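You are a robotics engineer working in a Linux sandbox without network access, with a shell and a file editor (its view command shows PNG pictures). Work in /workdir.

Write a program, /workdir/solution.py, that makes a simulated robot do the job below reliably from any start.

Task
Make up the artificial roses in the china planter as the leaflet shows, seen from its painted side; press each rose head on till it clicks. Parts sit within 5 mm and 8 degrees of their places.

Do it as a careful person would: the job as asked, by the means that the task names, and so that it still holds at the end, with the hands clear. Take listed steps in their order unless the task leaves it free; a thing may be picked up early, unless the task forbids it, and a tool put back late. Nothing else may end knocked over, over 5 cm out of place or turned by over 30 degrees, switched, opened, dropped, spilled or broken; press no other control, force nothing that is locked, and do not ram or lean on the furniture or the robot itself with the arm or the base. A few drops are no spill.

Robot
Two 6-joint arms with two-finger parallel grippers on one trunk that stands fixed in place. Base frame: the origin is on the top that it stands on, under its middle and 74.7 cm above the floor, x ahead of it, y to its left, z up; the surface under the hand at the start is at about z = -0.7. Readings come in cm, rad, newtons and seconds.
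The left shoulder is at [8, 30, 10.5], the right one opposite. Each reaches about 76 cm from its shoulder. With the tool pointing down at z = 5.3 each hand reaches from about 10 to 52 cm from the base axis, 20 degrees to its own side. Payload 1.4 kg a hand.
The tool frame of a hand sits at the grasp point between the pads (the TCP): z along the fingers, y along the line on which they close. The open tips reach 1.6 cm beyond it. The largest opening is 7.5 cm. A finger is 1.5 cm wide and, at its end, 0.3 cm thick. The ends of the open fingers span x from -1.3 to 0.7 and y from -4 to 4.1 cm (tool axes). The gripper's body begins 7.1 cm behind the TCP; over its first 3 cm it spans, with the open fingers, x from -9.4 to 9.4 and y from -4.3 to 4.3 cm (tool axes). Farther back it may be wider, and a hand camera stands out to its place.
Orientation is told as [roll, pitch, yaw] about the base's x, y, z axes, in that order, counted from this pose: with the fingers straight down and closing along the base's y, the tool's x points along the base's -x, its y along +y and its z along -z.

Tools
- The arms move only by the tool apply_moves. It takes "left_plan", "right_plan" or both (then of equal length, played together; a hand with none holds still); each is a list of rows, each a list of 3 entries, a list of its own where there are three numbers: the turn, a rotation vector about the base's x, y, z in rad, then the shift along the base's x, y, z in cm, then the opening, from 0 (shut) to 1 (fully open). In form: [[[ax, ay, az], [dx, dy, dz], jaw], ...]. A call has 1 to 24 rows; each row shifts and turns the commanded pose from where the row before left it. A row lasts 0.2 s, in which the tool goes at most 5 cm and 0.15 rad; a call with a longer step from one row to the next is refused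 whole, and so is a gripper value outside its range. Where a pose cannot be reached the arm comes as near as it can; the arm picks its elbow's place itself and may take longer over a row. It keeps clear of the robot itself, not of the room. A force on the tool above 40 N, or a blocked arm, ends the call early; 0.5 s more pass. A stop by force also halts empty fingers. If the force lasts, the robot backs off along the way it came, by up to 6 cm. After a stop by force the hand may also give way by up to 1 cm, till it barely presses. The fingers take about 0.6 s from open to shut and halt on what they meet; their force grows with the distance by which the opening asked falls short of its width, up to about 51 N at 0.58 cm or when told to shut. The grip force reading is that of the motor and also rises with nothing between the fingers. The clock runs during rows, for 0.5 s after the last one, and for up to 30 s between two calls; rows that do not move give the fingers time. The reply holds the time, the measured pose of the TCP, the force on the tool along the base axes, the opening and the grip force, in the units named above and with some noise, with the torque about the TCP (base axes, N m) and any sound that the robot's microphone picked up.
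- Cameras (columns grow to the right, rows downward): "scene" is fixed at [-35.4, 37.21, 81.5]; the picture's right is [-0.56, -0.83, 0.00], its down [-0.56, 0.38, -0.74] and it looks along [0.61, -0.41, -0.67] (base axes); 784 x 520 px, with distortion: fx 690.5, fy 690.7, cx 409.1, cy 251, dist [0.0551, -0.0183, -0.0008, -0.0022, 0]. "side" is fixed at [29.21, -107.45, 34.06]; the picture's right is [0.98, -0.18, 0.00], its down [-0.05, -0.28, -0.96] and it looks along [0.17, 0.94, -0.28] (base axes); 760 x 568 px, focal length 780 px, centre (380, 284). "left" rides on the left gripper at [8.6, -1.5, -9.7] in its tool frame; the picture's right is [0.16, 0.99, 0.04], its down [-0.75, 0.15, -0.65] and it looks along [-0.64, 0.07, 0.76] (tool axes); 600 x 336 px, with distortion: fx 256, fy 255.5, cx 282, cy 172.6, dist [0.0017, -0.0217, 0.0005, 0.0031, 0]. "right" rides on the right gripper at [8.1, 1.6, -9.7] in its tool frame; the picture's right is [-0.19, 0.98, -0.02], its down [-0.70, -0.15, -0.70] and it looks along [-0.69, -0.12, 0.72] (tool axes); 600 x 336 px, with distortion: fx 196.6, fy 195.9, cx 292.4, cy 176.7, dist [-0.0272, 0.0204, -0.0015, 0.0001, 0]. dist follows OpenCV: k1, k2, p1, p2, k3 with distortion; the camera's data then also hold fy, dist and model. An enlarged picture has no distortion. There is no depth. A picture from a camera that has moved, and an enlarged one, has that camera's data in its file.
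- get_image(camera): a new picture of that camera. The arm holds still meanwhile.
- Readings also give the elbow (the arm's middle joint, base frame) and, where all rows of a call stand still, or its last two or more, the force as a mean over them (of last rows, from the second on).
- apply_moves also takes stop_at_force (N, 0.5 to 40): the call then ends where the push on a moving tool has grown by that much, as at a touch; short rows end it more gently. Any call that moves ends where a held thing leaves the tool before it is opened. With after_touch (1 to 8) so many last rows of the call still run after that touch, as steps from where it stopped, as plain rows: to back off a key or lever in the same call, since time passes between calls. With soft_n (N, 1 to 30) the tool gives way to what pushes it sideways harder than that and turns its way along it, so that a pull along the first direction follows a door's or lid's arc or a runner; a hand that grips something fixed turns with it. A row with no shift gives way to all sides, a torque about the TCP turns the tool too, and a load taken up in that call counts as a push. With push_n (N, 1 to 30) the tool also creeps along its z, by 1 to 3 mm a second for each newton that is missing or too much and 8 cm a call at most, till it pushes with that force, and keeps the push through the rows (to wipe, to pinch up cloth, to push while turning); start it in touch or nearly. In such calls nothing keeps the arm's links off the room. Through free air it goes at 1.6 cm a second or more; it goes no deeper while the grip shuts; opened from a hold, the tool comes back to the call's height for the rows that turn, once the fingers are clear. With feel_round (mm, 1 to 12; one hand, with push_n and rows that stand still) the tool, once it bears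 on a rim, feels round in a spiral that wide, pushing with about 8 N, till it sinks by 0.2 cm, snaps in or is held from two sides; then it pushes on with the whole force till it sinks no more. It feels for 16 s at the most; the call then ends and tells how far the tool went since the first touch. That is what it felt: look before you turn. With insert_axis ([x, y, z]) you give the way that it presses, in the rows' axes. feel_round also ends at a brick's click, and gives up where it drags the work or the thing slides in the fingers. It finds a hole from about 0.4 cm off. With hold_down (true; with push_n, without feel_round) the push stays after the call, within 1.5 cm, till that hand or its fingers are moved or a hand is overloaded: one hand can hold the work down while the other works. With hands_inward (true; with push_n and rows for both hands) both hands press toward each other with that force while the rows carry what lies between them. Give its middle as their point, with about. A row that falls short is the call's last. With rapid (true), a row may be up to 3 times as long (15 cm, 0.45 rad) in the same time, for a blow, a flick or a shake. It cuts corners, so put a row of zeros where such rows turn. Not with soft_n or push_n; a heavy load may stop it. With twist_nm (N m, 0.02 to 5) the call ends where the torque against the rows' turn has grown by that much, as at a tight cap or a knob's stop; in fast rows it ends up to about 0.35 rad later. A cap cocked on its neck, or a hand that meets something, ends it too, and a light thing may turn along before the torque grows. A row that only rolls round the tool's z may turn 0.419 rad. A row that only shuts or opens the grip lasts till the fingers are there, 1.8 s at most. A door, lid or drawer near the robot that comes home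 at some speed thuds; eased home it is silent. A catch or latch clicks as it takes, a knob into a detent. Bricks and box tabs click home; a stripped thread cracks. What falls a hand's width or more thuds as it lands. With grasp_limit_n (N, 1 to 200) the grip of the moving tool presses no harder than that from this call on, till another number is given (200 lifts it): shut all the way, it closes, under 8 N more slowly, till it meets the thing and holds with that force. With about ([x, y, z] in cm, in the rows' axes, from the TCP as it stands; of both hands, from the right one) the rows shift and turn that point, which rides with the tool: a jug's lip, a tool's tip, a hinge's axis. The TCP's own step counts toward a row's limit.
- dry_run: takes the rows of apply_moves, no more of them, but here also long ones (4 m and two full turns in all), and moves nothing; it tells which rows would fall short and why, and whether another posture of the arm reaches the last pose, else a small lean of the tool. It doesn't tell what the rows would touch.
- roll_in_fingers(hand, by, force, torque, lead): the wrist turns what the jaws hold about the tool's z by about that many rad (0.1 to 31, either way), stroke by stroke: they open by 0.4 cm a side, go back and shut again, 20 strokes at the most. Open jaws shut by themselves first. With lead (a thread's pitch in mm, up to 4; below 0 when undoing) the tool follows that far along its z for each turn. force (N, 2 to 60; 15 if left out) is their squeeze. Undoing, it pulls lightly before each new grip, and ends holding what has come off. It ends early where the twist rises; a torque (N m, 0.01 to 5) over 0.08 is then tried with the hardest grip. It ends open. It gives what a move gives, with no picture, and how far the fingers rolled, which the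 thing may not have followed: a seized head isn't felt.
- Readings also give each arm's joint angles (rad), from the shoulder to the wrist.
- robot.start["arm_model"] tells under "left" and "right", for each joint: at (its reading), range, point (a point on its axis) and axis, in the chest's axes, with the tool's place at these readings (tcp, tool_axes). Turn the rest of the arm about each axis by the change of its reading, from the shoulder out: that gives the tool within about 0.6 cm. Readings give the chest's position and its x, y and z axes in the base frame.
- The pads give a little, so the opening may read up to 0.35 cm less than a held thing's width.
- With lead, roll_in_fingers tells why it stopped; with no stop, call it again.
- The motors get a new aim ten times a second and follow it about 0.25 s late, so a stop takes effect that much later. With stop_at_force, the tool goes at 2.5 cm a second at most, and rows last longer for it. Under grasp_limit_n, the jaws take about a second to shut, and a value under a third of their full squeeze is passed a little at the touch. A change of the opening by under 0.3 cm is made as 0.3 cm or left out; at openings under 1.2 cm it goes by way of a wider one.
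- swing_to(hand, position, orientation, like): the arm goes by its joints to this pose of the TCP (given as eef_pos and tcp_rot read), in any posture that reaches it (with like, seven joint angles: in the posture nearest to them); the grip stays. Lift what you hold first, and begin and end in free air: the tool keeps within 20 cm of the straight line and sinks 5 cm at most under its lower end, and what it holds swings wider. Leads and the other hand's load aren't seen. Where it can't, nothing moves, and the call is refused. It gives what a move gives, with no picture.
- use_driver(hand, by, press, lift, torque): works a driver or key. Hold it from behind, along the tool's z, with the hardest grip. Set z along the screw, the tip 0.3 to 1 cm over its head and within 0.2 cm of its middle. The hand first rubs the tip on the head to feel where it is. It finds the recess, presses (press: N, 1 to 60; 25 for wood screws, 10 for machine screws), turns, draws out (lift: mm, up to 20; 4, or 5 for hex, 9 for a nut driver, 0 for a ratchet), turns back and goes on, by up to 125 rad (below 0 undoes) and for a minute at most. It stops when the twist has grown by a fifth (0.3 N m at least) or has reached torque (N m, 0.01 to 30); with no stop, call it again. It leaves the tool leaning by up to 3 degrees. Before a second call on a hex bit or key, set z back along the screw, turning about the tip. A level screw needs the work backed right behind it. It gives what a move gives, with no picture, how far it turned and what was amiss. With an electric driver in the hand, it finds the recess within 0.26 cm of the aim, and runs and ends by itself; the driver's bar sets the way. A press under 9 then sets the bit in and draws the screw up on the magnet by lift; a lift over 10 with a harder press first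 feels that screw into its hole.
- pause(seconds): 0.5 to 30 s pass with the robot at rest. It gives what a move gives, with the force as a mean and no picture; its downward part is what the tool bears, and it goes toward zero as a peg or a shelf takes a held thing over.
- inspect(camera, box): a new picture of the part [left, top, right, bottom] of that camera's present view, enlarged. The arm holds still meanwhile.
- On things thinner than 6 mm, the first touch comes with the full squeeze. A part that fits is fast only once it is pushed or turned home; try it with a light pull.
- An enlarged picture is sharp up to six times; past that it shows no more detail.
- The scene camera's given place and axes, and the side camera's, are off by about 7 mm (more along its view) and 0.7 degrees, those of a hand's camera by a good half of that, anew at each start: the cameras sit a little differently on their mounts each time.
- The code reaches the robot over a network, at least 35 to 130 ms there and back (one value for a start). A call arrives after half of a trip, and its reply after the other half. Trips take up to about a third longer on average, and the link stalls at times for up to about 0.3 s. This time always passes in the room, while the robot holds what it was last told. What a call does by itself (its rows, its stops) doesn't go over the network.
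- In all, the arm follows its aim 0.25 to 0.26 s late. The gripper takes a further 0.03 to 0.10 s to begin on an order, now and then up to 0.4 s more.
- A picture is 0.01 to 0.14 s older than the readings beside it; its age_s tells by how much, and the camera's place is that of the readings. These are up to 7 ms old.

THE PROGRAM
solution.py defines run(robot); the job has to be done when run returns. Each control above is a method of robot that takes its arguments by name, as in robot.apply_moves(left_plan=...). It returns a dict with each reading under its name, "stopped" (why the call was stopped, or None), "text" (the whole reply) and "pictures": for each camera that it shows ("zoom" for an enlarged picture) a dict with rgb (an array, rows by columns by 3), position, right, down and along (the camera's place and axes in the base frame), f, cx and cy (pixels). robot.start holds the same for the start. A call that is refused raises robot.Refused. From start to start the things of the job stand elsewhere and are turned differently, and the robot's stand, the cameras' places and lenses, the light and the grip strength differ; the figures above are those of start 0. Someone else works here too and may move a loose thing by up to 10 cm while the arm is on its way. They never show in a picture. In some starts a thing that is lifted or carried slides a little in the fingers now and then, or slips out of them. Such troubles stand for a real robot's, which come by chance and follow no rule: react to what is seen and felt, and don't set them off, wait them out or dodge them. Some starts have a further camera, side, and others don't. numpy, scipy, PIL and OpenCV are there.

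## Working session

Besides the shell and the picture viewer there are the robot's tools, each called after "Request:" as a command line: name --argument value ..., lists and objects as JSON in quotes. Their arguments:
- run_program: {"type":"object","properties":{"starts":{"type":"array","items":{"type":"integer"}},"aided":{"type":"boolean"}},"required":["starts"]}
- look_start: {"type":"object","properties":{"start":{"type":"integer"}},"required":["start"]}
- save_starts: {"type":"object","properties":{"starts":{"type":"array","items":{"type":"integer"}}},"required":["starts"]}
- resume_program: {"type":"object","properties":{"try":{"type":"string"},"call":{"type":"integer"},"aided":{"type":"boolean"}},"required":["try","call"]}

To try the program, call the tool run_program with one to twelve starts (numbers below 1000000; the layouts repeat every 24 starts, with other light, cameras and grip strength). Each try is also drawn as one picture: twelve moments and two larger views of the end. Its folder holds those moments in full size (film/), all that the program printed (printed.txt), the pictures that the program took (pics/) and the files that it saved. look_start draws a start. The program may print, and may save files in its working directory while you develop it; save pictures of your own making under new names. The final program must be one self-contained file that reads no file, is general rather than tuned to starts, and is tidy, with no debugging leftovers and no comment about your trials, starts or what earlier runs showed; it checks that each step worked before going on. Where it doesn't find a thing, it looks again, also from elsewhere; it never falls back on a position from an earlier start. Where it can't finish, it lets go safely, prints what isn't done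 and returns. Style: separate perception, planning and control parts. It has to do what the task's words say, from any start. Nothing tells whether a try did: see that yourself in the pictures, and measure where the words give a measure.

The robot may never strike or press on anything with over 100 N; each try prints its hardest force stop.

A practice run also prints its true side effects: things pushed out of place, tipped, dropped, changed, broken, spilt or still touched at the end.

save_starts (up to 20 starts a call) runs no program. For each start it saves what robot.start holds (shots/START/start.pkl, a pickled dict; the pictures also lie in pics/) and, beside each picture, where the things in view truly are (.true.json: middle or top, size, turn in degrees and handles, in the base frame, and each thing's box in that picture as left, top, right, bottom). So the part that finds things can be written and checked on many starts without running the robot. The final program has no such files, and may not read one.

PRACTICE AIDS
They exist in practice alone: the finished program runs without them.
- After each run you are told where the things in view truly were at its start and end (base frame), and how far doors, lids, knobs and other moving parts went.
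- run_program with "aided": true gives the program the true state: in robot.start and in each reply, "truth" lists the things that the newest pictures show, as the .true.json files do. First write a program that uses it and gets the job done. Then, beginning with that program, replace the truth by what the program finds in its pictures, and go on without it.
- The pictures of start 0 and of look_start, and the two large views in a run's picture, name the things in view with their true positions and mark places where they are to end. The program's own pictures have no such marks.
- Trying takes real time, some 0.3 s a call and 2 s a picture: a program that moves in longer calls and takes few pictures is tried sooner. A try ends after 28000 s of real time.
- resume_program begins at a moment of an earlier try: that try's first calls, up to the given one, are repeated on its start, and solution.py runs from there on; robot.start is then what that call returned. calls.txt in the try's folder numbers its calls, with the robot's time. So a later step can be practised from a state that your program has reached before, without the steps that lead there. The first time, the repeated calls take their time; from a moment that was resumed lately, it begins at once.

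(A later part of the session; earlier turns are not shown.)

```bash
cd /workdir && cat src/40_space.py src/45_grasp.py
```

```text
# =============================================================================================
# Planning
# =============================================================================================

FINGER_COUNT = 2 * len(FINGER_BALLS)
LINK_COUNT = len(UPPER_ARM_BALLS) + len(FOREARM_BALLS)
JOINT_LEVER = np.array([45.0, 40.0, 35.0, 25.0, 20.0, 14.0])     # cm that the hand travels for a rad
TRAVEL_MARGIN = 2.5


class Space:
    """The room that one arm has: solids, a floor, the rest of the robot, and what the hand carries."""

    def __init__(self, arm, solids, floor, others, opening, load=None):
        self.chain, self.mount, self.floor, self.others = arm.chain, arm.mount, floor, others
        self.opening, self.load = opening, np.zeros((0, 4)) if load is None else load
        frames = inverse(np.array([place for place, _, _ in solids]))
        self.axes = np.float32(frames[:, :3, :3].transpose(2, 1, 0).reshape(3, -1))
        self.origins = np.float32(frames[:, :3, 3].T.ravel())
        self.halves = np.float32([half for _, half, _ in solids]).T.ravel()
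        self.radii = np.float32([radius for _, _, radius in solids])

    def distance(self, points):
        """Distance from points to the nearest solid."""
        beyond = np.abs(np.float32(points.reshape(-1, 3)) @ self.axes + self.origins) - self.halves
        beyond = np.maximum(beyond, 0).reshape(len(beyond), 3, -1) ** 2
        return (np.sqrt(beyond[:, 0] + beyond[:, 1] + beyond[:, 2]) - self.radii).min(1).reshape(points.shape[:-1])

    def gaps(self, q):
        """For each posture: the gap round the arm, that under its fingers, and that round its load."""
        links = self.chain.links(q)
        centres, radii = arm_balls(links, self.opening, self.mount)
        gap, height = self.distance(centres) - radii, centres[..., 2] - radii - self.floor
        height[:, :len(UPPER_ARM_BALLS)] = gap[:, :2] = np.inf
        gap = np.minimum(gap, self.robot_gap(centres, radii, LINK_COUNT))
        arm = np.minimum(gap.min(1), height[:, :-FINGER_COUNT].min(1))
        load = np.full(len(q), np.inf)
        if len(self.load):
            points, radii = apply(links[-1], self.load[:, :3]), self.load[:, 3]
            both = np.concatenate([centres[:, :LINK_COUNT], points], 1)
            own = self.robot_gap(both, np.r_[np.zeros(LINK_COUNT), radii], LINK_COUNT)[:, LINK_COUNT:]
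            load = np.minimum(np.minimum(self.distance(points), points[..., 2] - self.floor) - radii, own).min(1)
        return arm, height[:, -FINGER_COUNT:].min(1), load

    def robot_gap(self, centres, radii, first):
        """Gap to the mast and the other arm and, from ball number first on, to this arm's foot and upper arm."""
        out, up = length(centres[..., :2]), centres[..., 2]
        gap = np.min([np.hypot(np.maximum(out - radius, 0), np.maximum(up - top, 0)) for radius, top in MAST], axis=0)
        if len(self.others):
            apart = cdist(centres.reshape(-1, 3), self.others[:, :3]) - self.others[:, 3] - 1.0
            gap = np.minimum(gap, apart.min(1).reshape(gap.shape))
        hand = centres[:, first:]
        foot = length(np.maximum(np.abs(hand - self.chain.foot * [1, 1, 0]) - [2.2, 9.0, 3.5], 0)) - 3.0
        shoulder, bone = centres[:, :1], centres[:, len(UPPER_ARM_BALLS) - 1, None] - centres[:, :1]
        along = np.clip(((hand - shoulder) * bone).sum(-1, keepdims=True) / UPPER_ARM ** 2, 0, 1)
        gap[:, first:] = np.minimum(gap[:, first:], np.minimum(foot, length(hand - shoulder - along * bone) - 4.6))
        return gap - radii

    def clearance(self, q):
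        return np.min(self.gaps(np.atleast_2d(q)), axis=0)


def travel(a, b):
    return length((a - b) * JOINT_LEVER)


def plan_path(space, start, goal):
    """Joint waypoints from start to goal that keep clear, or None. The margin tapers off at tight ends."""
    ends = np.array([start, goal])
    tools, tight = space.chain.forward(ends), np.minimum(space.clearance(ends), TRAVEL_MARGIN)

    def fits(q):
        away = np.stack([travel(q, start), travel(q, goal)], 1)
        needed = np.minimum((tight - 0.25 + 0.13 * np.maximum(away - 2, 0)).min(1), TRAVEL_MARGIN)
        return (space.clearance(q) >= needed) & (space.chain.is_usual(q, -0.05) | (away.min(1) < 5))

    def passes(a, b):
        q = np.linspace(a, b, 3 + int(travel(a, b) / 1.5))
        return fits(q[2::5]).all() and fits(q).all()

    if passes(start, goal):
        return [goal]
    nodes, verdicts = ends, {}
    for count in (12, 40, 120):
        shifts = RANDOM.normal([0, 0, 7], [5, 5, 5], (count, 2, 3)) * RANDOM.uniform(0.3, 1.5, (count, 2, 1))
        raised = space.chain.solve(shifted(tools, shifts))[0].reshape(-1, 6)
        between = start + RANDOM.uniform(-0.1, 1.1, (2 * count, 1)) * (goal - start)
        between += RANDOM.normal([0, -0.45, 0, 0, 0, 0], [0.15, 0.35, 0.3, 0.3, 0.2, 0.2], between.shape)
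        fresh = np.clip(np.vstack([raised, between]), space.chain.low + 0.1, space.chain.high - 0.06)
        fresh = fresh[space.chain.is_usual(fresh, 0.05)]
        nodes = np.vstack([nodes, fresh[fits(fresh)]])
        costs = travel(nodes[:, None], nodes[None]) + 10.0
        for (i, j), good in verdicts.items():
            costs[i, j] = costs[j, i] = costs[i, j] * good
        for _ in range(150):
            before, route = dijkstra(costs, indices=0, return_predecessors=True)[1], [1]
            if before[1] < 0:
                break
            while route[0] != 0:
                route.insert(0, before[route[0]])
            for i, j in zip(route, route[1:]):
                if (i, j) not in verdicts:
                    verdicts[i, j] = passes(nodes[i], nodes[j])
                if not verdicts[i, j]:
                    costs[i, j] = costs[j, i] = 0
                    break
            else:
                return list(nodes[route[1:]])
    return None


def postures_facing(arm, eyes, points, opening, share=1.0, sway=0.45):
    """Random postures with the camera at the eyes and the points in its picture, clear of the fingers."""
    toward = points.mean(0) - eyes
    count, axis = len(eyes), arm.mount[:3, 2]
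    tilt = np.arctan2(length(toward[:, :2]), -toward[:, 2]) - math.atan2(-axis[0], axis[2])
    R = tool_rotation(bearing(toward) + RANDOM.normal(0, sway, count), tilt + RANDOM.uniform(-0.25, 0.6, count))
    R = R @ rot_z(RANDOM.normal(0, 0.6 * sway, count))
    tools = pose(R, eyes - R @ arm.mount[:3, 3])
    q, room = arm.chain.solve(tools)
    kept = np.flatnonzero(room > 0.08)
    local = apply(inverse(tools[kept]), points).reshape(-1, 3)
    lens = View(arm.lens, arm.mount, None, PALM_BALLS, finger_wedges(np.eye(4), opening))
    kept = kept[lens.shows(local, 12).reshape(len(kept), len(points)).mean(1) >= share]
    return kept, q[kept]


def plan_calibration(space, arm, sheet, count):
    """Postures that show the leaflet and tell the most about the arm's errors, in a short tour."""
    points = apply(sheet, SHEET_POINTS)
    eyes = RANDOM.uniform([5, -15, space.floor + 3], [45, 50, 60], (6000, 3)) * [1, SIDE[arm.hand], 1]
    eyes = eyes[angle_between(points.mean(0) - eyes, sheet[:3, 2]) < 0.95]
    q = postures_facing(arm, eyes, points, space.opening, 0.75, 0.8)[1][:600]
    q = q[space.clearance(q) > TRAVEL_MARGIN]
    effects = []
    for posture in q:
        links = arm.chain.links(posture)
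        camera = links[-1] @ arm.mount
        R, lever = camera[:3, :3], points.mean(0) - camera[:3, 3]
        mount = np.block([[np.cross(R.T, lever).T * 0.007, R * 0.4], [R * 0.007, np.zeros((3, 3))]])
        effect = np.c_[jacobian(links, points.mean(0)) * 0.03, mount, np.diag([1, 1, 1, 0.02, 0.02, 0.02])]
        effects.append(effect / np.repeat([0.08, 0.002], 3)[:, None])
    effects, known, chosen = np.array(effects), np.eye(18), []
    for _ in range(min(count, len(q))):
        gain = np.linalg.slogdet(np.eye(6) + effects @ np.linalg.inv(known) @ effects.transpose(0, 2, 1))[1]
        gain[chosen] = -1
        chosen.append(int(gain.argmax()))
        known = known + effects[chosen[-1]].T @ effects[chosen[-1]]
    return tour(arm.joints, q[chosen])


def tour(start, postures):
    left, order = list(postures), [start]
    while left:
        order.append(left.pop(int(np.argmin(travel(np.array(left), order[-1])))))
    return order[1:]


def plan_survey(spaces, arms, cells, wedges, count):
    """High postures for both arms from which every cell is seen well, from several sides."""
    options = []
    for arm, space in zip(arms, spaces):
        q = RANDOM.uniform([-1.9, -1.0, 0.6, 0.2, -0.7, -1.9], [1.9, 0.7, 2.0, 1.45, 0.7, 1.9], (900, 6))
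        tools = arm.chain.forward(q)
        cameras = tools @ arm.mount
        good = ((cameras[:, 2, 2] < -0.3) & (cameras[:, 2, 3] < space.floor + 26) & (np.abs(tools[:, :2, 3]) < 58).all(1)
                & arm.chain.is_usual(q, 0.08))
        good[good] = space.clearance(q[good]) > TRAVEL_MARGIN
        for posture, tool, camera in zip(q[good], tools[good], cameras[good]):
            palm = np.c_[apply(tool, PALM_BALLS[:, :3]), PALM_BALLS[:, 3]]
            view = View(arm.lens, camera, None, np.vstack([STAND_BALLS, palm]), finger_wedges(tool, space.opening))
            rays = cells - view.eye
            worth = view.shows(cells, 10, wedges) * np.clip(1.7 - length(rays) / 55, 0, 1) * -unit(rays)[:, 2]
            options.append((arm, posture, worth, unit(rays)))
    covered, chosen = np.zeros(len(cells)), []
    novelty = np.array([worth for _, _, worth, _ in options])
    for _ in range(count):
        best = int((np.exp(-covered) - np.exp(-covered - novelty)).sum(1).argmax())
        covered, chosen = covered + novelty[best], chosen + [options[best]]
        for row, (_, _, _, rays) in zip(novelty, options):
            row *= np.where(options[best][2] > 0.2, np.clip(length(rays - options[best][3]) / 0.4, 0.2, 1), 1)
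    return [tour(arm.joints, [posture for owner, posture, _, _ in chosen if owner is arm]) for arm in arms]


def plan_watch(space, arm, points, wedges, beside, elevation):
    """A posture from which the arm's camera sees the points, from another side than the eyes beside do.

    elevation is the range of angles at which it may look down. Gives the posture's merit too.
    """
    middle, count = points.mean(0), 9000
    up, away = RANDOM.uniform(*elevation, count), RANDOM.uniform(11 + length(points - middle).max(), 60, count)
    rays = heading(RANDOM.uniform(-math.pi, math.pi, count)) * np.cos(up)[:, None] + np.sin(up)[:, None] * UP
    eyes, merit = middle + rays * away[:, None], -np.maximum(away - 22, 0) / 50
    if len(beside):
        apart = np.min([np.abs(np.sin(bearing(rays) - bearing(eye - middle))) for eye in beside], axis=0)
        merit += 1.5 * np.minimum(apart, 0.95)
    kept, q = postures_facing(arm, eyes, points, space.opening)
    merit = merit[kept] - travel(q, arm.joints) / 300
    order = np.argsort(-merit)[:500]
    order = order[space.clearance(q[order]) > TRAVEL_MARGIN] if len(order) else order
    best = -np.inf, None
    blockers = np.vstack([space.others[:-FINGER_COUNT], STAND_BALLS])
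    for k in order[:80]:
        if merit[k] <= best[0]:
            break
        lines = points - eyes[kept[k]]
        hidden = (first_hit(eyes[kept[k]], unit(lines), blockers, wedges) < length(lines) - 0.3).mean()
        if hidden < 0.7 and merit[k] - 2 * hidden > best[0]:
            best = merit[k] - 2 * hidden, q[k]
    return best


# ---- Grasps, and the routes by which the parts go into their places ----

class Handling:
    """How a kind of part is handled.

    width is what the fingers close on and play what they open beyond it; the hand comes in from
    hover cm behind, and lifts the part by lift. The part looks the same after any of its spins.
    """

    def __init__(self, width, play, force, hover, lift, spins):
        self.width, self.play, self.force, self.hover, self.lift = width, play, force, hover, lift
        self.spins = pose(rot_z(np.linspace(0, 2 * math.pi, spins, endpoint=False)))


HANDLING = {"block": Handling(5.1, 2.0, 40, 4.5, 4.0, 2), "stem": Handling(0.66, 1.9, 20, 6.0, 4.5, 24),
            "leaf": Handling(1.27, 1.3, 20, 4.0, 4.0, 2), "rose": Handling(4.7, 1.6, 20, 4.5, 4.0, 24)}
HARDEST_PRESS = 32.0
APPROACH = 2.5          # height over its base at which a part is first looked at
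RELEASE = 0.65          # share of their play that the fingers open to let go


def opening_for(part, share=1.0):
    handling = HANDLING[part.kind]
    return min(handling.width * part.scale + share * handling.play, FULL_OPENING)


def grasp_styles(part):
    """Ways to hold a part: the tool's poses in its frame, their merits, and which are fit to assemble it with."""
    if part.kind == "block":
        styles = grid(np.arange(-0.45, 0.56, 0.1), [0], [0], np.linspace(-4, 4, 5), [BLOCK[2] - 0.35], [0])
        tilt, turn, lean, x, z, depth = styles.T
        merit = -np.abs(tilt - 0.15) - 0.25 * np.abs(x)
    elif part.kind == "leaf":
        tilts = np.arange(-0.3, 0.71, 0.1)
        styles = np.vstack([grid(tilts, np.linspace(-0.6, 0.6, 7), [0], [0], [1.25], [0.9]),
                            grid(tilts[5:], [-1.45, -1.15, -0.85, 0.85, 1.15, 1.45], [0], [0], [1.7], [0.9]),
                            grid(tilts[2::2], [-0.5, 0, 0.5], [-0.55, -0.3, 0.3, 0.55], [0], [1.15], [0.9])])
        tilt, turn, lean, x, z, depth = styles.T
        merit = -np.abs(tilt - 0.45) - np.minimum(3 * turn ** 4, 1.2) - 3 * np.abs(lean)
    elif part.kind == "rose":
        tilt, turn, lean, x, z, depth = grid(np.arange(-0.45, 0.85, 0.075), [0], [0], [0], [2.15], [0.5]).T
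        merit = -3 * np.abs(tilt - 0.6)
    else:
        height = STEM_HEIGHT[part.name]
        levels = np.arange(8.0, min(height - 1.1, 14.5), 1.2)
        styles = np.vstack([grid(np.arange(0.1, 1.15, 0.13), [0], [0], [0], levels, [0.4]),
                            grid([1.1, 1.25, 1.4], [0], [0], [0], levels, [1.3])])
        tilt, turn, lean, x, z, depth = styles[(height - styles[:, 4]) * part.scale * np.cos(styles[:, 0]) < 6.0].T
        merit = -0.15 * np.clip(z * part.scale + 14 * tilt - 18, 0, 4) - 0.4 * np.abs(tilt - 0.45) - (depth > 1)
    R = rot_x(lean) @ tool_rotation(turn, tilt)
    pinch = part.scale * np.c_[x, 0 * x, z]
    return pose(R, pinch - depth[:, None] * R[:, :, 2]), merit, (lean == 0) & (np.abs(turn) < 0.7)


def backed(tool, distance):
    return tool @ pose(position=(0, 0, -distance))


def block_routes(planter):
    """The block dips one corner into the planter, feels for both walls, and then levels out and sinks."""
    steps = np.array([[0.12, 0.3, 0.7, 0.6, 3.0], [0.12, 0.3, 0.7, 0.6, -0.7], [0.12, 0.3, -0.3, -0.3, -0.7],
                      [0.12, 0.0, -0.3, -0.35, -1.2], [0.0, 0.0, -0.4, 0.0, -1.7], [0.0, 0.0, 0.0, 0.0, -2.7],
                      [0.0, 0.0, 0.0, 0.0, -3.6]])
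    pitch, roll, short_x, short_y, height = steps.T
    routes = []
    for end, side in grid([1, -1], [1, -1]):
        corner = planter.scale * BLOCK / 2 * [end, side, 0] + 0.7 * UP
        R = rot_y(end * pitch) @ rot_x(-side * roll)
        places = corner + np.c_[-end * short_x, -side * short_y, height + planter.scale * PLANTER[2]]
        routes += [planter.pose @ pose(R, places - R @ corner) @ spin for spin in HANDLING["block"].spins]
    return np.array(routes)


class Step:
    """One part going into or onto its base, at a hole of the block."""

    DEPTHS = {"block": PLANTER[2] - PLANTER_FLOOR, "stem": BLOCK[2], "leaf": COLLAR_DEPTH, "rose": SOCKET_DEPTH}

    def __init__(self, part, base, block, hole=0.0):
        self.part, self.base, self.block, self.hole = part, base, block, hole
        self.depth, self.clicked = self.DEPTHS[part.kind] * part.scale, False

    @property
    def mouth(self):
        """Where the part's foot meets the base."""
        return self.base.at((self.hole, 0, BLOCK[2])) if self.part.kind == "stem" else self.base.top

    @property
    def seat(self):
        row = self.base if self.part is self.block else self.block
        yaw = bearing(row.pose[:3, 0]) + math.pi / 2 * (self.part.kind == "leaf")
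        return pose(rot_z(yaw), self.mouth - self.depth * self.base.axis)

    def routes(self):
        """Each way to the seat, as a run of the part's poses."""
        if self.part.kind == "block":
            return block_routes(self.base)
        heights = np.outer([self.depth + APPROACH, self.depth, 0], UP)
        return shifted((self.seat @ HANDLING[self.part.kind].spins)[:, None], heights)

    def errors(self):
        """How far the part is off its seat: sideways, in height, in tilt and, if that matters, in its turn."""
        off = inverse(self.seat) @ self.part.pose
        turn = wrap(bearing(off[:3, 0]), math.pi) * (self.part.kind in ("block", "leaf"))
        return np.array([length(off[:2, 3]), off[2, 3], angle_between(off[:3, 2], UP), turn])


def comfort(space, tools):
    """How well an arm gets through runs of tool poses; minus infinity where it cannot."""
    q, room = space.chain.solve(tools)
    room = room.min(-1)
    merit, kept = np.full(room.shape, -np.inf), room > 0.035
    if kept.any():
        gap, under, _ = space.gaps(q[kept].reshape(-1, 6))
        gap = np.minimum(gap, 5 * (under + 0.35)).reshape(kept.sum(), -1).min(1)
        strain = 0.05 / room[kept] + 0.6 / np.maximum(gap + 0.2, 0.1) + 0.15 * (q[kept][:, -1, 4:] ** 2).sum(1)
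        merit[kept] = np.where(gap > 0.1, -strain, -np.inf)
    return merit


def pick_comfort(space, part, tools):
    handling = HANDLING[part.kind]
    run = [backed(tools, share * handling.hover) for share in (1, 0.5)] + [shifted(tools, handling.lift * UP), tools]
    return comfort(space, np.stack(run, -3))


def place_comfort(space, part, tools):
    """tools holds the tool's poses along routes. A rose's route has to leave the wrist room to press."""
    away = [backed(tools[..., -1:, :, :], share * HANDLING[part.kind].hover) for share in (0.4, 0.8)]
    merit = comfort(space, np.concatenate([*away, tools], -3))
    if part.kind == "rose":
        q = space.chain.solve(tools[..., -1, :, :])[0]
        links = space.chain.links(q)
        lever = np.cross(links[3][..., :3, 1], links[-1][..., :3, 3] - links[3][..., :3, 3])[..., 2]
        pressed = q[..., 3] - lever * HARDEST_PRESS / 100 / JOINT_STIFFNESS[3]
        merit -= 8 * np.maximum(pressed - space.chain.high[3], 0)
    return merit


class GraspPlanner:
    """Chooses the arm and grasp for a step, and a place to set the part down on the way if that is needed."""

    def __init__(self, station, step):
        self.station, self.part, self.spins = station, step.part, HANDLING[step.part.kind].spins
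        part, arms = step.part, station.arms
        self.grips, self.merit, proper = grasp_styles(part)
        self.spaces = {arm: station.space(arm, opening_for(part), [part], alone=True) for arm in arms}
        self.onward = {arm: np.full(len(proper), -np.inf) for arm in arms}
        for arm in arms:
            space = station.space(arm, opening_for(part, RELEASE), [part, step.base], alone=True)
            self.onward[arm][proper] = place_comfort(space, part, step.routes() @ self.grips[proper, None, None]).max(1)

    def reach(self, arm, places, merits, count):
        """For each place of the part, the best of the count styles of highest merit there: total merit and grasp."""
        styles = np.argsort(-merits)[:count]
        grasps = (self.spins @ self.grips[styles, None]).reshape(-1, 4, 4)
        totals = pick_comfort(self.spaces[arm], self.part, places[:, None] @ grasps)
        totals += np.repeat(merits[styles], len(self.spins))
        return totals.max(1), grasps[totals.argmax(1)]

    def direct(self):
        """Merit, arm and grasp for taking the part straight to its seat."""
        plans = [(*self.reach(arm, self.part.pose[None], onward + self.merit, 99), arm)
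                 for arm, onward in self.onward.items()]
        merit, grasp, arm = max(plans, key=lambda plan: plan[0][0])
        return merit[0], arm, grasp[0]

    def free_spots(self, count=260):
        """Poses in which the part could stand on the table, and a merit for those known to be bare."""
        station, part = self.station, self.part
        points = np.vstack([RANDOM.uniform([12, -45, 0], [55, 45, 0], (count, 3)), *station.bare_spots * 8])
        spots = pose(rot_z(RANDOM.uniform(0, math.pi, len(points))), points * [1, 1, 0] + station.floor * UP)
        balls = part.balls()
        gap = (self.spaces[station.arms[0]].distance(apply(spots, balls[:, :3])) - balls[:, 3]).min(1)
        free = (gap > 2.0) & within(station.table, points, 8.0)
        return spots[free], 0.5 * (np.arange(len(points)) >= count)[free] - 0.5

    def detour(self):
        """Merit, arm, grasp and spot for moving the part to where it can be taken to its seat from."""
        spots, worth = self.free_spots()
        worth += np.max([self.reach(arm, spots, onward + self.merit, 96 // len(self.spins) // 4)[0]
                         for arm, onward in self.onward.items()], axis=0)
        order, best = np.argsort(-worth)[:60], (-np.inf, None, None, None)
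        for arm, space in self.spaces.items():
            grasps = self.spins @ self.grips[:, None]
            picks = pick_comfort(space, self.part, self.part.pose @ grasps) + 0.5 * self.merit[:, None]
            for style in np.argsort(-picks.max(1))[:5]:
                downs = pick_comfort(space, self.part, spots[order, None] @ grasps[style]).max(1)
                totals = worth[order] + picks[style].max() + 0.5 * downs
                if totals.max() > best[0]:
                    best = totals.max(), arm, grasps[style, picks[style].argmax()], spots[order[totals.argmax()]]
        return best

    def choose(self, detour=False):
        """The arm, its pose in the part's frame, and the spot to set the part down on, or None."""
        best = (-np.inf,) if detour else (*self.direct(), None)
        if best[0] < -2.3 and self.part.kind != "stem":
            merit, *rest = self.detour()
            best = max(best, (merit - 0.4, *rest), key=lambda plan: plan[0])
        if not np.isfinite(best[0]):
            raise Trouble(f"no way to take the {self.part.name}")
        note("plan", self.part.name, best[0], best[1].hand, "tilt", np.arccos(-best[2][2, 2]), best[2][:3, 3], None if best[3] is None else best[3][:3, 3])
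        return best[1:]
```

```bash
cd /workdir && cat src/60_arm.py src/65_station.py; cat dev/hook.py dev/b.sh exp/s3.py
```

```text
# =============================================================================================
# Control
# =============================================================================================

FRICTION_BAND = np.array([5.0, 11.0, 12.0, 12.5, 10.0, 5.5]) / 1000   # a joint trails its aim by this
JOINT_STIFFNESS = np.array([80.0, 80.0, 80.0, 10.0, 10.0, 10.0])      # N m per rad
AIM_TRIES = grid(*[np.linspace(-1, 1, 9)] * 3)
AIM_SCATTER = grid(*[(-0.05, 0.05)] * 3)


class Arm:
    """Moves one arm in calibrated coordinates, allowing for its friction, play and sag."""

    def __init__(self, robot, hand):
        self.robot, self.hand, self.motors = robot, hand, MOTORS[hand]
        self.band, self.play = np.array([-FRICTION_BAND, FRICTION_BAND]), np.zeros(6)
        self.jaw, self.read, self.heard = 1.0, None, ""
        self.held = self.grip = None
        self.take_reading(robot.start)
        self.aim = self.motors.forward(self.read)
        self.lens = robot.start["pictures"][hand]
        axes = rot_exp(rot_log(np.c_[self.lens["right"], self.lens["down"], self.lens["along"]]))
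        self.given_mount = inverse(self.aim) @ pose(axes, self.lens["position"])
        self.adopt(Calibration(hand, self.given_mount))

    def adopt(self, calibration):
        self.chain, self.mount = calibration.chain, calibration.mount
        self.bias, self.backlash = calibration.bias, calibration.backlash

    def take_reading(self, reply):
        rotation = Rotation.from_euler("xyz", reply[self.hand + "_tcp_rot"]).as_matrix() @ TOOL_DOWN
        q = self.motors.solve(pose(rotation, reply[self.hand + "_eef_pos"]))[0]
        a, side = reply[self.hand + "_joint angles"], SIDE[self.hand]
        coarse = np.array([-side * a[0], a[1], a[3], a[4], -side * (a[5] - math.pi / 2), -side * a[6]])
        q = q if np.abs(q - coarse).max() < 0.05 else coarse
        if self.read is not None:
            self.play = np.clip(self.play + (q - self.read) / np.maximum(self.backlash, 1e-5), -1, 1)
        self.read = q
        self.width = float(reply[self.hand + "_gripper_width"])
        self.force = np.array(reply[self.hand + "_wrist_force"], float)
        if self.held:
            self.held.pose = self.pose @ self.grip

    def hold(self, part):
        """From now on the part, as it is placed, rides with the hand."""
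        self.held, self.grip = part, inverse(self.pose) @ part.pose

    @property
    def joints(self):
        return self.read + self.bias(self.read) + sag(self.read) - self.backlash * self.play

    @property
    def pose(self):
        return self.chain.forward(self.joints)

    @property
    def parked(self):
        return np.array([1.0 * SIDE[self.hand], -0.55, 1.45, 1.35, 0, 0])

    def balls(self, q=None):
        return np.column_stack(arm_balls(self.chain.links(self.joints if q is None else q), self.width, self.mount))

    def motor_angles(self, q):
        return q - self.bias(q) - sag(q)

    def lead(self):
        """How far each joint's aim lies ahead of its reading."""
        return self.motors.solve(self.aim)[0] - self.read

    def send(self, aims, **options):
        """Plays a list of aims for the tool, one row each."""
        for first in range(0, len(aims), 24):
            rows, aim = [], self.aim
            for T in aims[first:first + 24]:
                turn = np.round(rot_log(T[:3, :3] @ aim[:3, :3].T), 3)
                shift = np.round(T[:3, 3] - aim[:3, 3], 2)
                aim = pose(rot_exp(turn) @ aim[:3, :3], aim[:3, 3] + shift)
                rows.append([turn.tolist(), shift.tolist(), self.jaw])
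            try:
                reply = self.robot.apply_moves(**{self.hand + "_plan": rows}, **options)
            except self.robot.Refused as refusal:
                raise Trouble(f"a move of the {self.hand} arm was refused: {refusal}") from refusal
            self.aim = aim
            self.take_reading(reply)
            self.heard += " " + str(reply.get("heard", ""))
            if reply["stopped"] or any("out of reach" in key for key in reply):
                self.aim = self.motors.forward(self.read)
                raise Trouble(f"the {self.hand} arm stopped short: {reply['stopped'] or 'out of reach'}")

    def rows_along(self, corners, speed):
        """Aims for a run through motor angles that eases in and out."""
        fine = np.vstack([np.linspace(a, b, 3 + int(np.abs(b - a).max() / 0.05))[:-1]
                          for a, b in zip(corners, corners[1:])] + [corners[-1]])
        change = np.diff(self.motors.forward(fine), axis=0)
        effort = np.max([length(change[:, :3, 3]) / 4.4, np.abs(np.diff(fine, axis=0)).max(1) / 0.2,
                         np.linalg.norm(change[:, :3, :3], axis=(1, 2)) / math.sqrt(2) / 0.135], axis=0)
        along = np.r_[0, np.cumsum(effort + 1e-6)] / speed
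        pace = np.r_[0.5, np.ones(math.ceil(along[-1]) - 1), 0.5]
        marks = np.cumsum(pace) / pace.sum() * along[-1]
        rows = np.array([np.interp(marks, along, fine[:, j]) for j in range(6)]).T
        return list(self.motors.forward(np.clip(rows, JOINT_LOW + 0.012, JOINT_HIGH - 0.012)))

    def follow(self, path, speed=1.0, smooth=False):
        """Runs through joint-space waypoints, resting at each unless they lie on a smooth line."""
        corners = [self.motors.solve(self.aim)[0]] + [self.motor_angles(q) for q in path]
        aims = []
        for run in [corners] if smooth else zip(corners, corners[1:]):
            aims += self.rows_along(run, speed)
            aims.append(aims[-1])
        self.band += 0.3 * (np.array([-FRICTION_BAND, FRICTION_BAND]) - self.band)
        self.send(aims)

    def glide(self, target, speed=0.3):
        """Moves the tool to a pose on a straight line, each joint's aim leading by its friction."""
        start = self.pose
        shares = np.linspace(0, 1, 5)[:, None]
        turn = rot_log(target[:3, :3] @ start[:3, :3].T)
        line = pose(rot_exp(shares * turn) @ start[:3, :3], start[:3, 3] + shares * (target[:3, 3] - start[:3, 3]))
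        q, room = self.chain.solve(line)
        if room[1:].min() < -0.05:
            raise Trouble(f"a straight move of the {self.hand} arm is out of reach")
        steps = np.diff(q, axis=0)
        self.follow(np.vstack([q[0] + 0.1 * steps[0], q[1:]])
                    + 0.8 * FRICTION_BAND * np.tanh(np.vstack([steps[0], steps]) / 0.002), speed, smooth=True)

    def slide(self, shift, pace=1.0):
        """Shifts the aim along a straight line, pace cm a row."""
        count = max(1, math.ceil(length(shift) / pace))
        self.send([shifted(self.aim, shift * (k + 1) / count) for k in range(count)])

    def nudge(self, shift, point=(0, 0, 0), weights=(1, 1, 0.5), pace=0.6):
        """Shifts a point of the tool, picking the aim that gets it there through the joints' friction."""
        links = self.motors.links(self.read)
        response = jacobian(links, apply(links[-1], point))[:3]
        to_joints = np.linalg.inv(jacobian(links, links[-1][:3, 3]))[:, :3]
        lead, before, best = self.lead(), self.read, np.array(shift, float)
        for reach in (1.2, 0.35, 0.1, 0.03):
            tries = best + reach * AIM_TRIES
            leads = lead + (tries[:, None] + AIM_SCATTER) @ to_joints.T
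            steps = leads - np.clip(leads, *self.band)
            slack = np.clip(steps, -self.backlash * (1 + self.play), self.backlash * (1 - self.play))
            misses = ((steps - slack) @ response.T - shift) * weights
            cost = (misses ** 2).sum(2).mean(1) + 1e-5 * (((leads - steps) / FRICTION_BAND) ** 2).sum(2).mean(1)
            best = tries[np.argmin(cost)]
        self.slide(best, pace)
        lead, step = self.lead(), self.read - before
        for row, sign in enumerate((-1, 1)):
            at_edge = (sign * step > 0.002 + 2 * self.backlash) | (sign * lead > sign * self.band[row])
            limits = np.sort([sign * 0.1 * FRICTION_BAND, sign * 2.2 * FRICTION_BAND], axis=0)
            self.band[row] = np.clip(self.band[row] + 0.5 * at_edge * (lead - self.band[row]), *limits)

    def settle(self, target, point=(0, 0, 0), across=0.05, height=0.12, tries=6):
        """Brings a point of the tool to a place, within the given errors if it can."""
        for attempt in range(tries):
            miss = target - apply(self.pose, point)
            if length(miss[:2]) < across * (1 + 0.1 * attempt) and abs(miss[2]) < height:
                return True
            if attempt and length(self.force) > 9:
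                break
            self.nudge(miss, point, (1, 1, min(1.0, 1.3 * across / height)))
        return False

    def presser(self, point):
        """Gives a function that pushes a point of the tool straight down with a force, keeping it in line."""
        start, correction = self.motors.forward(self.read), np.zeros(6)

        def push(force, **options):
            tool = shifted(start, UP * (self.motors.forward(self.read) - start)[2, 3])
            q = self.motors.solve(tool)[0]
            correction[:] = np.clip(correction + 0.6 * (q - self.read), -0.08, 0.08)
            torque = jacobian(self.motors.links(q), apply(tool, point))[2] * force / 100
            aims = self.rows_along([self.motors.solve(self.aim)[0], q + correction - torque / JOINT_STIFFNESS], 0.4)
            self.send(aims + aims[-1:], **options)
        return push

    def set_opening(self, width, force=None, rows=3):
        self.jaw = float(np.clip(width / FULL_OPENING, 0, 1))
        self.send([self.aim] * rows, **({"grasp_limit_n": float(force)} if force else {}))

    def photograph(self, points=None, margin=0.0):
        """An undistorted picture from the hand's camera, enlarged round the points if some are given."""
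        lens = View(self.lens, self.pose @ self.mount)
        low, high = np.zeros(2), lens.size
        if points is not None:
            pixels = np.clip(lens.project(points), 0, lens.size)
            span = (np.ptp(pixels, axis=0) + 2 * margin * lens.pixels_per_cm(points.mean(0))) / lens.size
            span = np.clip(span.max(), 1 / 6, 1) * lens.size
            low = np.clip((pixels.min(0) + pixels.max(0) - span) / 2, 0, lens.size - span)
            high = low + span
        return self.robot.inspect(camera=self.hand, box=[round(v) for v in (*low, *high)])["pictures"]["zoom"]


TALLEST_THING = 20.5


class Station:
    """Both arms and what is known of the table: moves safely, and takes pictures."""

    def __init__(self, robot):
        self.arms = [Arm(robot, hand) for hand in SIDE]
        self.fixtures = {"leaflet": (pose(position=(80, 0, 0)), (30, 60, 29), 0.0)}
        self.floor, self.parts, self.bare_spots = TALLEST_THING, [], []
        cells = grid(np.arange(-4.0, 80, 5), np.arange(-72.0, 74, 5), [2.0])
        self.table = cells[np.min([length((cells - arm.chain.foot)[:, :2]) for arm in self.arms], axis=0) < 72]

    def other(self, arm):
        return self.arms[self.arms[0] is arm]

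    def space(self, arm, opening=None, without=(), alone=False):
        """The room that an arm has, now or with the other arm parked."""
        solids = [part.solid() for part in self.parts if part not in (*without, arm.held)]
        other, load = self.other(arm), None
        if arm.held:
            balls = arm.held.balls()
            load = np.c_[apply(arm.grip, balls[:, :3]), balls[:, 3]]
        return Space(arm, [*self.fixtures.values(), *solids], self.floor, other.balls(other.parked if alone else None),
                     max(arm.width, arm.jaw * FULL_OPENING) if opening is None else opening, load)

    def screens(self):
        """The fingers and fixtures, as wedges that block the sight."""
        return ([wedge for arm in self.arms for wedge in finger_wedges(arm.pose, arm.width)]
                + [solid_wedge(solid) for name, solid in self.fixtures.items() if name != "wall"])

    def wedges(self, without=()):
        return [wedge for part in self.parts if part not in without for wedge in part.wedges()]

    def view(self, arm, points=None, margin=0.0):
        balls = np.vstack([STAND_BALLS] + [each.balls()[:-FINGER_COUNT] for each in self.arms])
        return View(arm.photograph(points, margin), arm.pose @ arm.mount, arm.hand, balls, self.screens())

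    def move(self, arm, q):
        if travel(q, arm.joints) > 1.5:
            path = plan_path(self.space(arm), arm.joints, q)
            if path is None:
                raise Trouble(f"no free way for the {arm.hand} arm")
            arm.follow(path, 0.7 if arm.held else 1.0)

    def visit(self, arm, postures):
        """Goes to each of the postures that it can get to."""
        for q in postures:
            try:
                self.move(arm, q)
            except Trouble as trouble:
                note("skipped", trouble)
                continue
            yield q

    def park(self, arm):
        self.move(arm, arm.parked)

    def rise(self):
        """Lifts both hands straight up over everything, leaning them no more than the reach demands."""
        for arm in self.arms:
            start, path = arm.pose, []
            axis = np.cross(unit(start[:3, 3] - arm.chain.foot), UP)
            leans = rot_exp(np.linspace(0, 1, 21)[:, None] * unit(axis)) @ start[:3, :3]
            for height in np.linspace(start[2, 3] + 1, TALLEST_THING + 5, 8):
                q, room = arm.chain.solve(pose(leans, np.r_[start[:2, 3], height]))
                path.append(q[np.argmax(np.minimum(room, 0.05))])
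            arm.follow(path, 0.7, smooth=True)
            arm.jaw = 0.0

    def overview(self, cells, count):
        """Pictures of some cells of the table from high up, in tiles."""
        for arm in self.arms:
            self.park(arm)
            arm.jaw = 0.0
        spaces, views = [self.space(arm, 0.0) for arm in self.arms], []
        for space in spaces:
            space.floor = TALLEST_THING
        wedges = [solid_wedge(self.fixtures["leaflet"]), *(solid_wedge(part.solid()) for part in self.parts[:2])]
        for arm, postures in zip(self.arms, plan_survey(spaces, self.arms, cells, wedges, count)):
            for _ in self.visit(arm, postures):
                lens = View(arm.lens, arm.pose @ arm.mount, None, arm.balls())
                shown = cells[lens.shows(cells, 0, wedges)]
                tiles = (lens.project(shown) > lens.size / 2) @ [1, 2]
                views += [self.view(arm, shown[tiles == tile], 3.0) for tile in range(4) if (tiles == tile).sum() > 3]
            self.park(arm)
        return views

    def look_at(self, points, margin, elevation, beside=(), without=()):
        """Takes the free arm that is better placed for it to where it sees the points. Gives its view, or None."""
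        wedges = self.screens() + self.wedges(without)
        plans = [(*plan_watch(self.space(arm, 0.0), arm, points, wedges, beside, elevation), arm)
                 for arm in self.arms if not arm.held]
        for _, q, arm in sorted(plans, key=lambda plan: -plan[0]):
            if q is not None:
                if self.space(arm).clearance(arm.joints)[0] > 1.0:
                    arm.jaw = 0.0
                for _ in self.visit(arm, [q]):
                    return self.view(arm, points, margin)
        return None


class LeafletReader:
    """Finds the leaflet, and calibrates both arms on views of it."""

    def __init__(self, station):
        self.station, self.size = station, 1.0
        self.sightings, self.postures, self.flats = [], [], {hand: [] for hand in SIDE}
        self.sheet = self.find()
        station.fixtures.update(leaflet=leaflet_solid(self.sheet, 1.0, 5.0), wall=wall_solid(self.sheet, []))
        self.model = sheet_layout(4)
        self.reference = self.face()
        self.model = flatten(blur(self.reference, 1.3), np.linalg.inv(sheet_raster(SHEET_DETAIL)), 4)

    def find(self):
        """The sheet's rough pose."""
        planes = [sheet_pose(np.array([x, y, 13.0]), facing)
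                  for x, y, facing in grid(np.arange(54, 92, 3.5), [-18, 0, 18], np.arange(-0.8, 0.81, 0.16))]
        for out, turn in ((16, 0.3), (20, 0.0), (24, 0.6)):
            found = []
            for arm in self.station.arms:
                side = SIDE[arm.hand]
                self.station.move(arm, arm.chain.solve(pose(tool_rotation(-side * turn, 0.8), (40, side * out, 28)))[0])
                view = self.station.view(arm)
                score, homography = search_sheet(view, planes, 14.0)
                if score > 0.25:
                    sheet = sheet_from_homography(view, homography)
                    view = self.station.view(arm, apply(sheet, SHEET_POINTS), 5.0)
                    found.append((*align_sheet(view, sheet_to_picture(view, sheet), sheet_layout(4)), view))
            score, homography, view = max(found, key=lambda item: item[0], default=(0, None, None))
            if score > 0.55:
                return sheet_from_homography(view, homography)
        raise Trouble("the leaflet was not found")

    def face(self):
        """A flattened grey picture of the whole sheet, taken from in front of it."""
        for border in (2.5, 1.5, 0.5, 0.0, -1.0):
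            corners = apply(self.sheet, grid(*np.linspace(-border, SHEET + border, 3).T, [0]))
            view = self.station.look_at(corners, 2.0, (0.3, 0.8), [corners[1]])
            score, homography = self.match(view) if view else (0.0, None)
            note("face", border, score)
            if score > 0.6:
                self.sheet = sheet_from_homography(view, homography)
                return flatten(view.rgb, sheet_to_picture(view, self.sheet), SHEET_DETAIL).mean(2)
        raise Trouble("the leaflet could not be seen as a whole")

    @property
    def scaled(self):
        return self.sheet @ np.diag([self.size, self.size, 1, 1])

    def match(self, view):
        _, homography = search_sheet(view, [self.scaled @ pose(position=UP * depth) for depth in (-6, -3, 0, 3, 6)], 8.0)
        return (0.0, None) if homography is None else align_sheet(view, homography, self.model)

    def sight(self, arm):
        view = self.station.view(arm, apply(self.scaled, SHEET_POINTS), 3.0)
        _, homography = self.match(view)
        pairs = None if homography is None else match_sheet(view, homography, self.reference)
        if pairs is not None:
            self.sightings.append((view, *pairs))
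            self.postures.append((arm.hand, arm.read + sag(arm.read), arm.play))
            self.flats[arm.hand].append(flatten(view.rgb, cv2.findHomography(*pairs)[0], SHEET_DETAIL))

    def calibrate(self, count):
        """Takes about count more views with each hand, and fits the arms to all views so far."""
        station = self.station
        for arm in station.arms:
            wanted = len(self.flats[arm.hand]) + count
            for _ in range(3):
                missing = wanted - len(self.flats[arm.hand])
                if missing >= 2:
                    for _ in station.visit(arm, plan_calibration(station.space(arm), arm, self.sheet, missing)):
                        self.sight(arm)
            station.park(arm)
        if min(map(len, self.flats.values())) < 4:
            raise Trouble("the leaflet could not be seen well enough")
        mounts = {arm.hand: arm.given_mount for arm in station.arms}
        fitted, self.sheet, self.size = calibrate(self.postures, true_sheet_poses(self.sightings), mounts, self.sheet)
        for arm in station.arms:
            arm.adopt(fitted[arm.hand])
        station.fixtures.update(leaflet=leaflet_solid(self.sheet, self.size, 0.8),
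                                wall=wall_solid(self.sheet, station.parts))


import pickle, time
np.set_printoptions(precision=2, suppress=True, linewidth=220)
_T0 = time.time(); TRUTH = []
def note(*a):
    print(f"[{time.time()-_T0:.0f}|{time.process_time():.0f}|{Spy.calls}]", *[round(float(v), 2) if isinstance(v, (float, np.floating)) else v for v in a], file=open("notes.txt", "a"))
def pack(v):
    d = {k: x for k, x in v.__dict__.items() if k != "maps"}; d["rgb"] = cv2.imencode(".png", d["rgb"])[1]; return d
class Spy:
    calls = 0
    def __init__(s, r): s.r = r; s.start = r.start; s.Refused = r.Refused; s.eat(r.start)
    def eat(s, reply):
        for t in reply.pop("truth", None) or []:
            t["call"] = Spy.calls
            TRUTH[:] = [u for u in TRUTH if not (u["name"] == t["name"] and (np.linalg.norm(np.subtract(u["centre"], t["centre"])) < 2 or not any(k in t["name"] for k in ("short", "medium", "pair"))))] + [t]
    def __getattr__(s, name):
        def call(**k):
            Spy.calls += 1; reply = getattr(s.r, name)(**k); s.eat(reply); return reply
        return call
def true_part(t):
    n = t["name"].replace("china ", "").replace("stem block", "block").replace("flower ", "").replace(" pair", "").replace(" head", "")
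    if n not in SHAPES: return None
    sh = SHAPES[n]; ext = np.ptp(sh.corners, axis=0)
    sc = t["size"][2] / (2 * sh.bulk[0]) if "stem" in n else max(t["size"][:2]) / {"planter": 26.5, "block": 25.1, "leaf": 11.1}.get(n, 4.7)
    R = rot_z(np.radians(t["yaw"] + 90 * (n == "leaf")))
    p = Part(n, pose(R, np.array(t["centre"]) - UP * t["size"][2] / 2), sc); p.t = t; return p
#!/bin/sh
cd /workdir; python3 dev/build.py src/*.py dev/hook.py "$@" && python3 -m py_compile solution.py
def run(robot):
    st=Station(Spy(robot)); st.rise(); L=LeafletReader(st); L.calibrate(7); note('cal')
    cells = grid(*[np.arange(low + 4, high, 5.0) for low, high in WORK_AREA.T], [2.0])
    cells=cells[(np.min([length((cells-a.chain.foot)[:,:2]) for a in st.arms],0)<72)]
    views=st.overview(cells,14); note('surveyed',len(views))
    st.parts=[p for p in map(true_part,TRUTH) if p]; note(len(st.parts))
    st.floor=min(p.foot[2] for p in st.parts if p.kind in('planter','block'))
    F=np.array([p.foot for p in st.parts if p.kind=='stem']); d=np.linalg.svd(F-F.mean(0))[2][0]
    st.fixtures['rack']=(pose(rot_z(bearing(d)),np.r_[F.mean(0)[:2],st.floor+1.9]),(11,2,1.9),.5)
    st.fixtures['wall']=wall_solid(L.sheet,st.parts)
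    L.calibrate(4); C=[]
    for p in st.parts:
        V=[]
        for el in {'stem':((.1,.7),)*2,'rose':((.6,1.3),(.1,.45),(.1,.7))}.get(p.kind,((.6,1.2),(.3,.9))):
            v=st.look_at(p.extent(),3.,el,[v.eye for v in V],[p])
            if v: V.append(v)
        note(p.name,[(v.hand,round(length(v.eye-p.middle))) for v in V]); C.append((p.t,[pack(v) for v in V]))
    for a in st.arms: st.park(a)
    pickle.dump(dict(views=[pack(v) for v in views],close=C,T=TRUTH,fixtures=st.fixtures,flats={h:np.median(f,0).astype(np.uint8) for h,f in L.flats.items()},sheet=(L.sheet,L.size),arms={a.hand:(a.chain.foot,a.chain.offsets,a.mount,{k:v for k,v in a.lens.items()}) for a in st.arms}),open('log.pkl','wb'))
```

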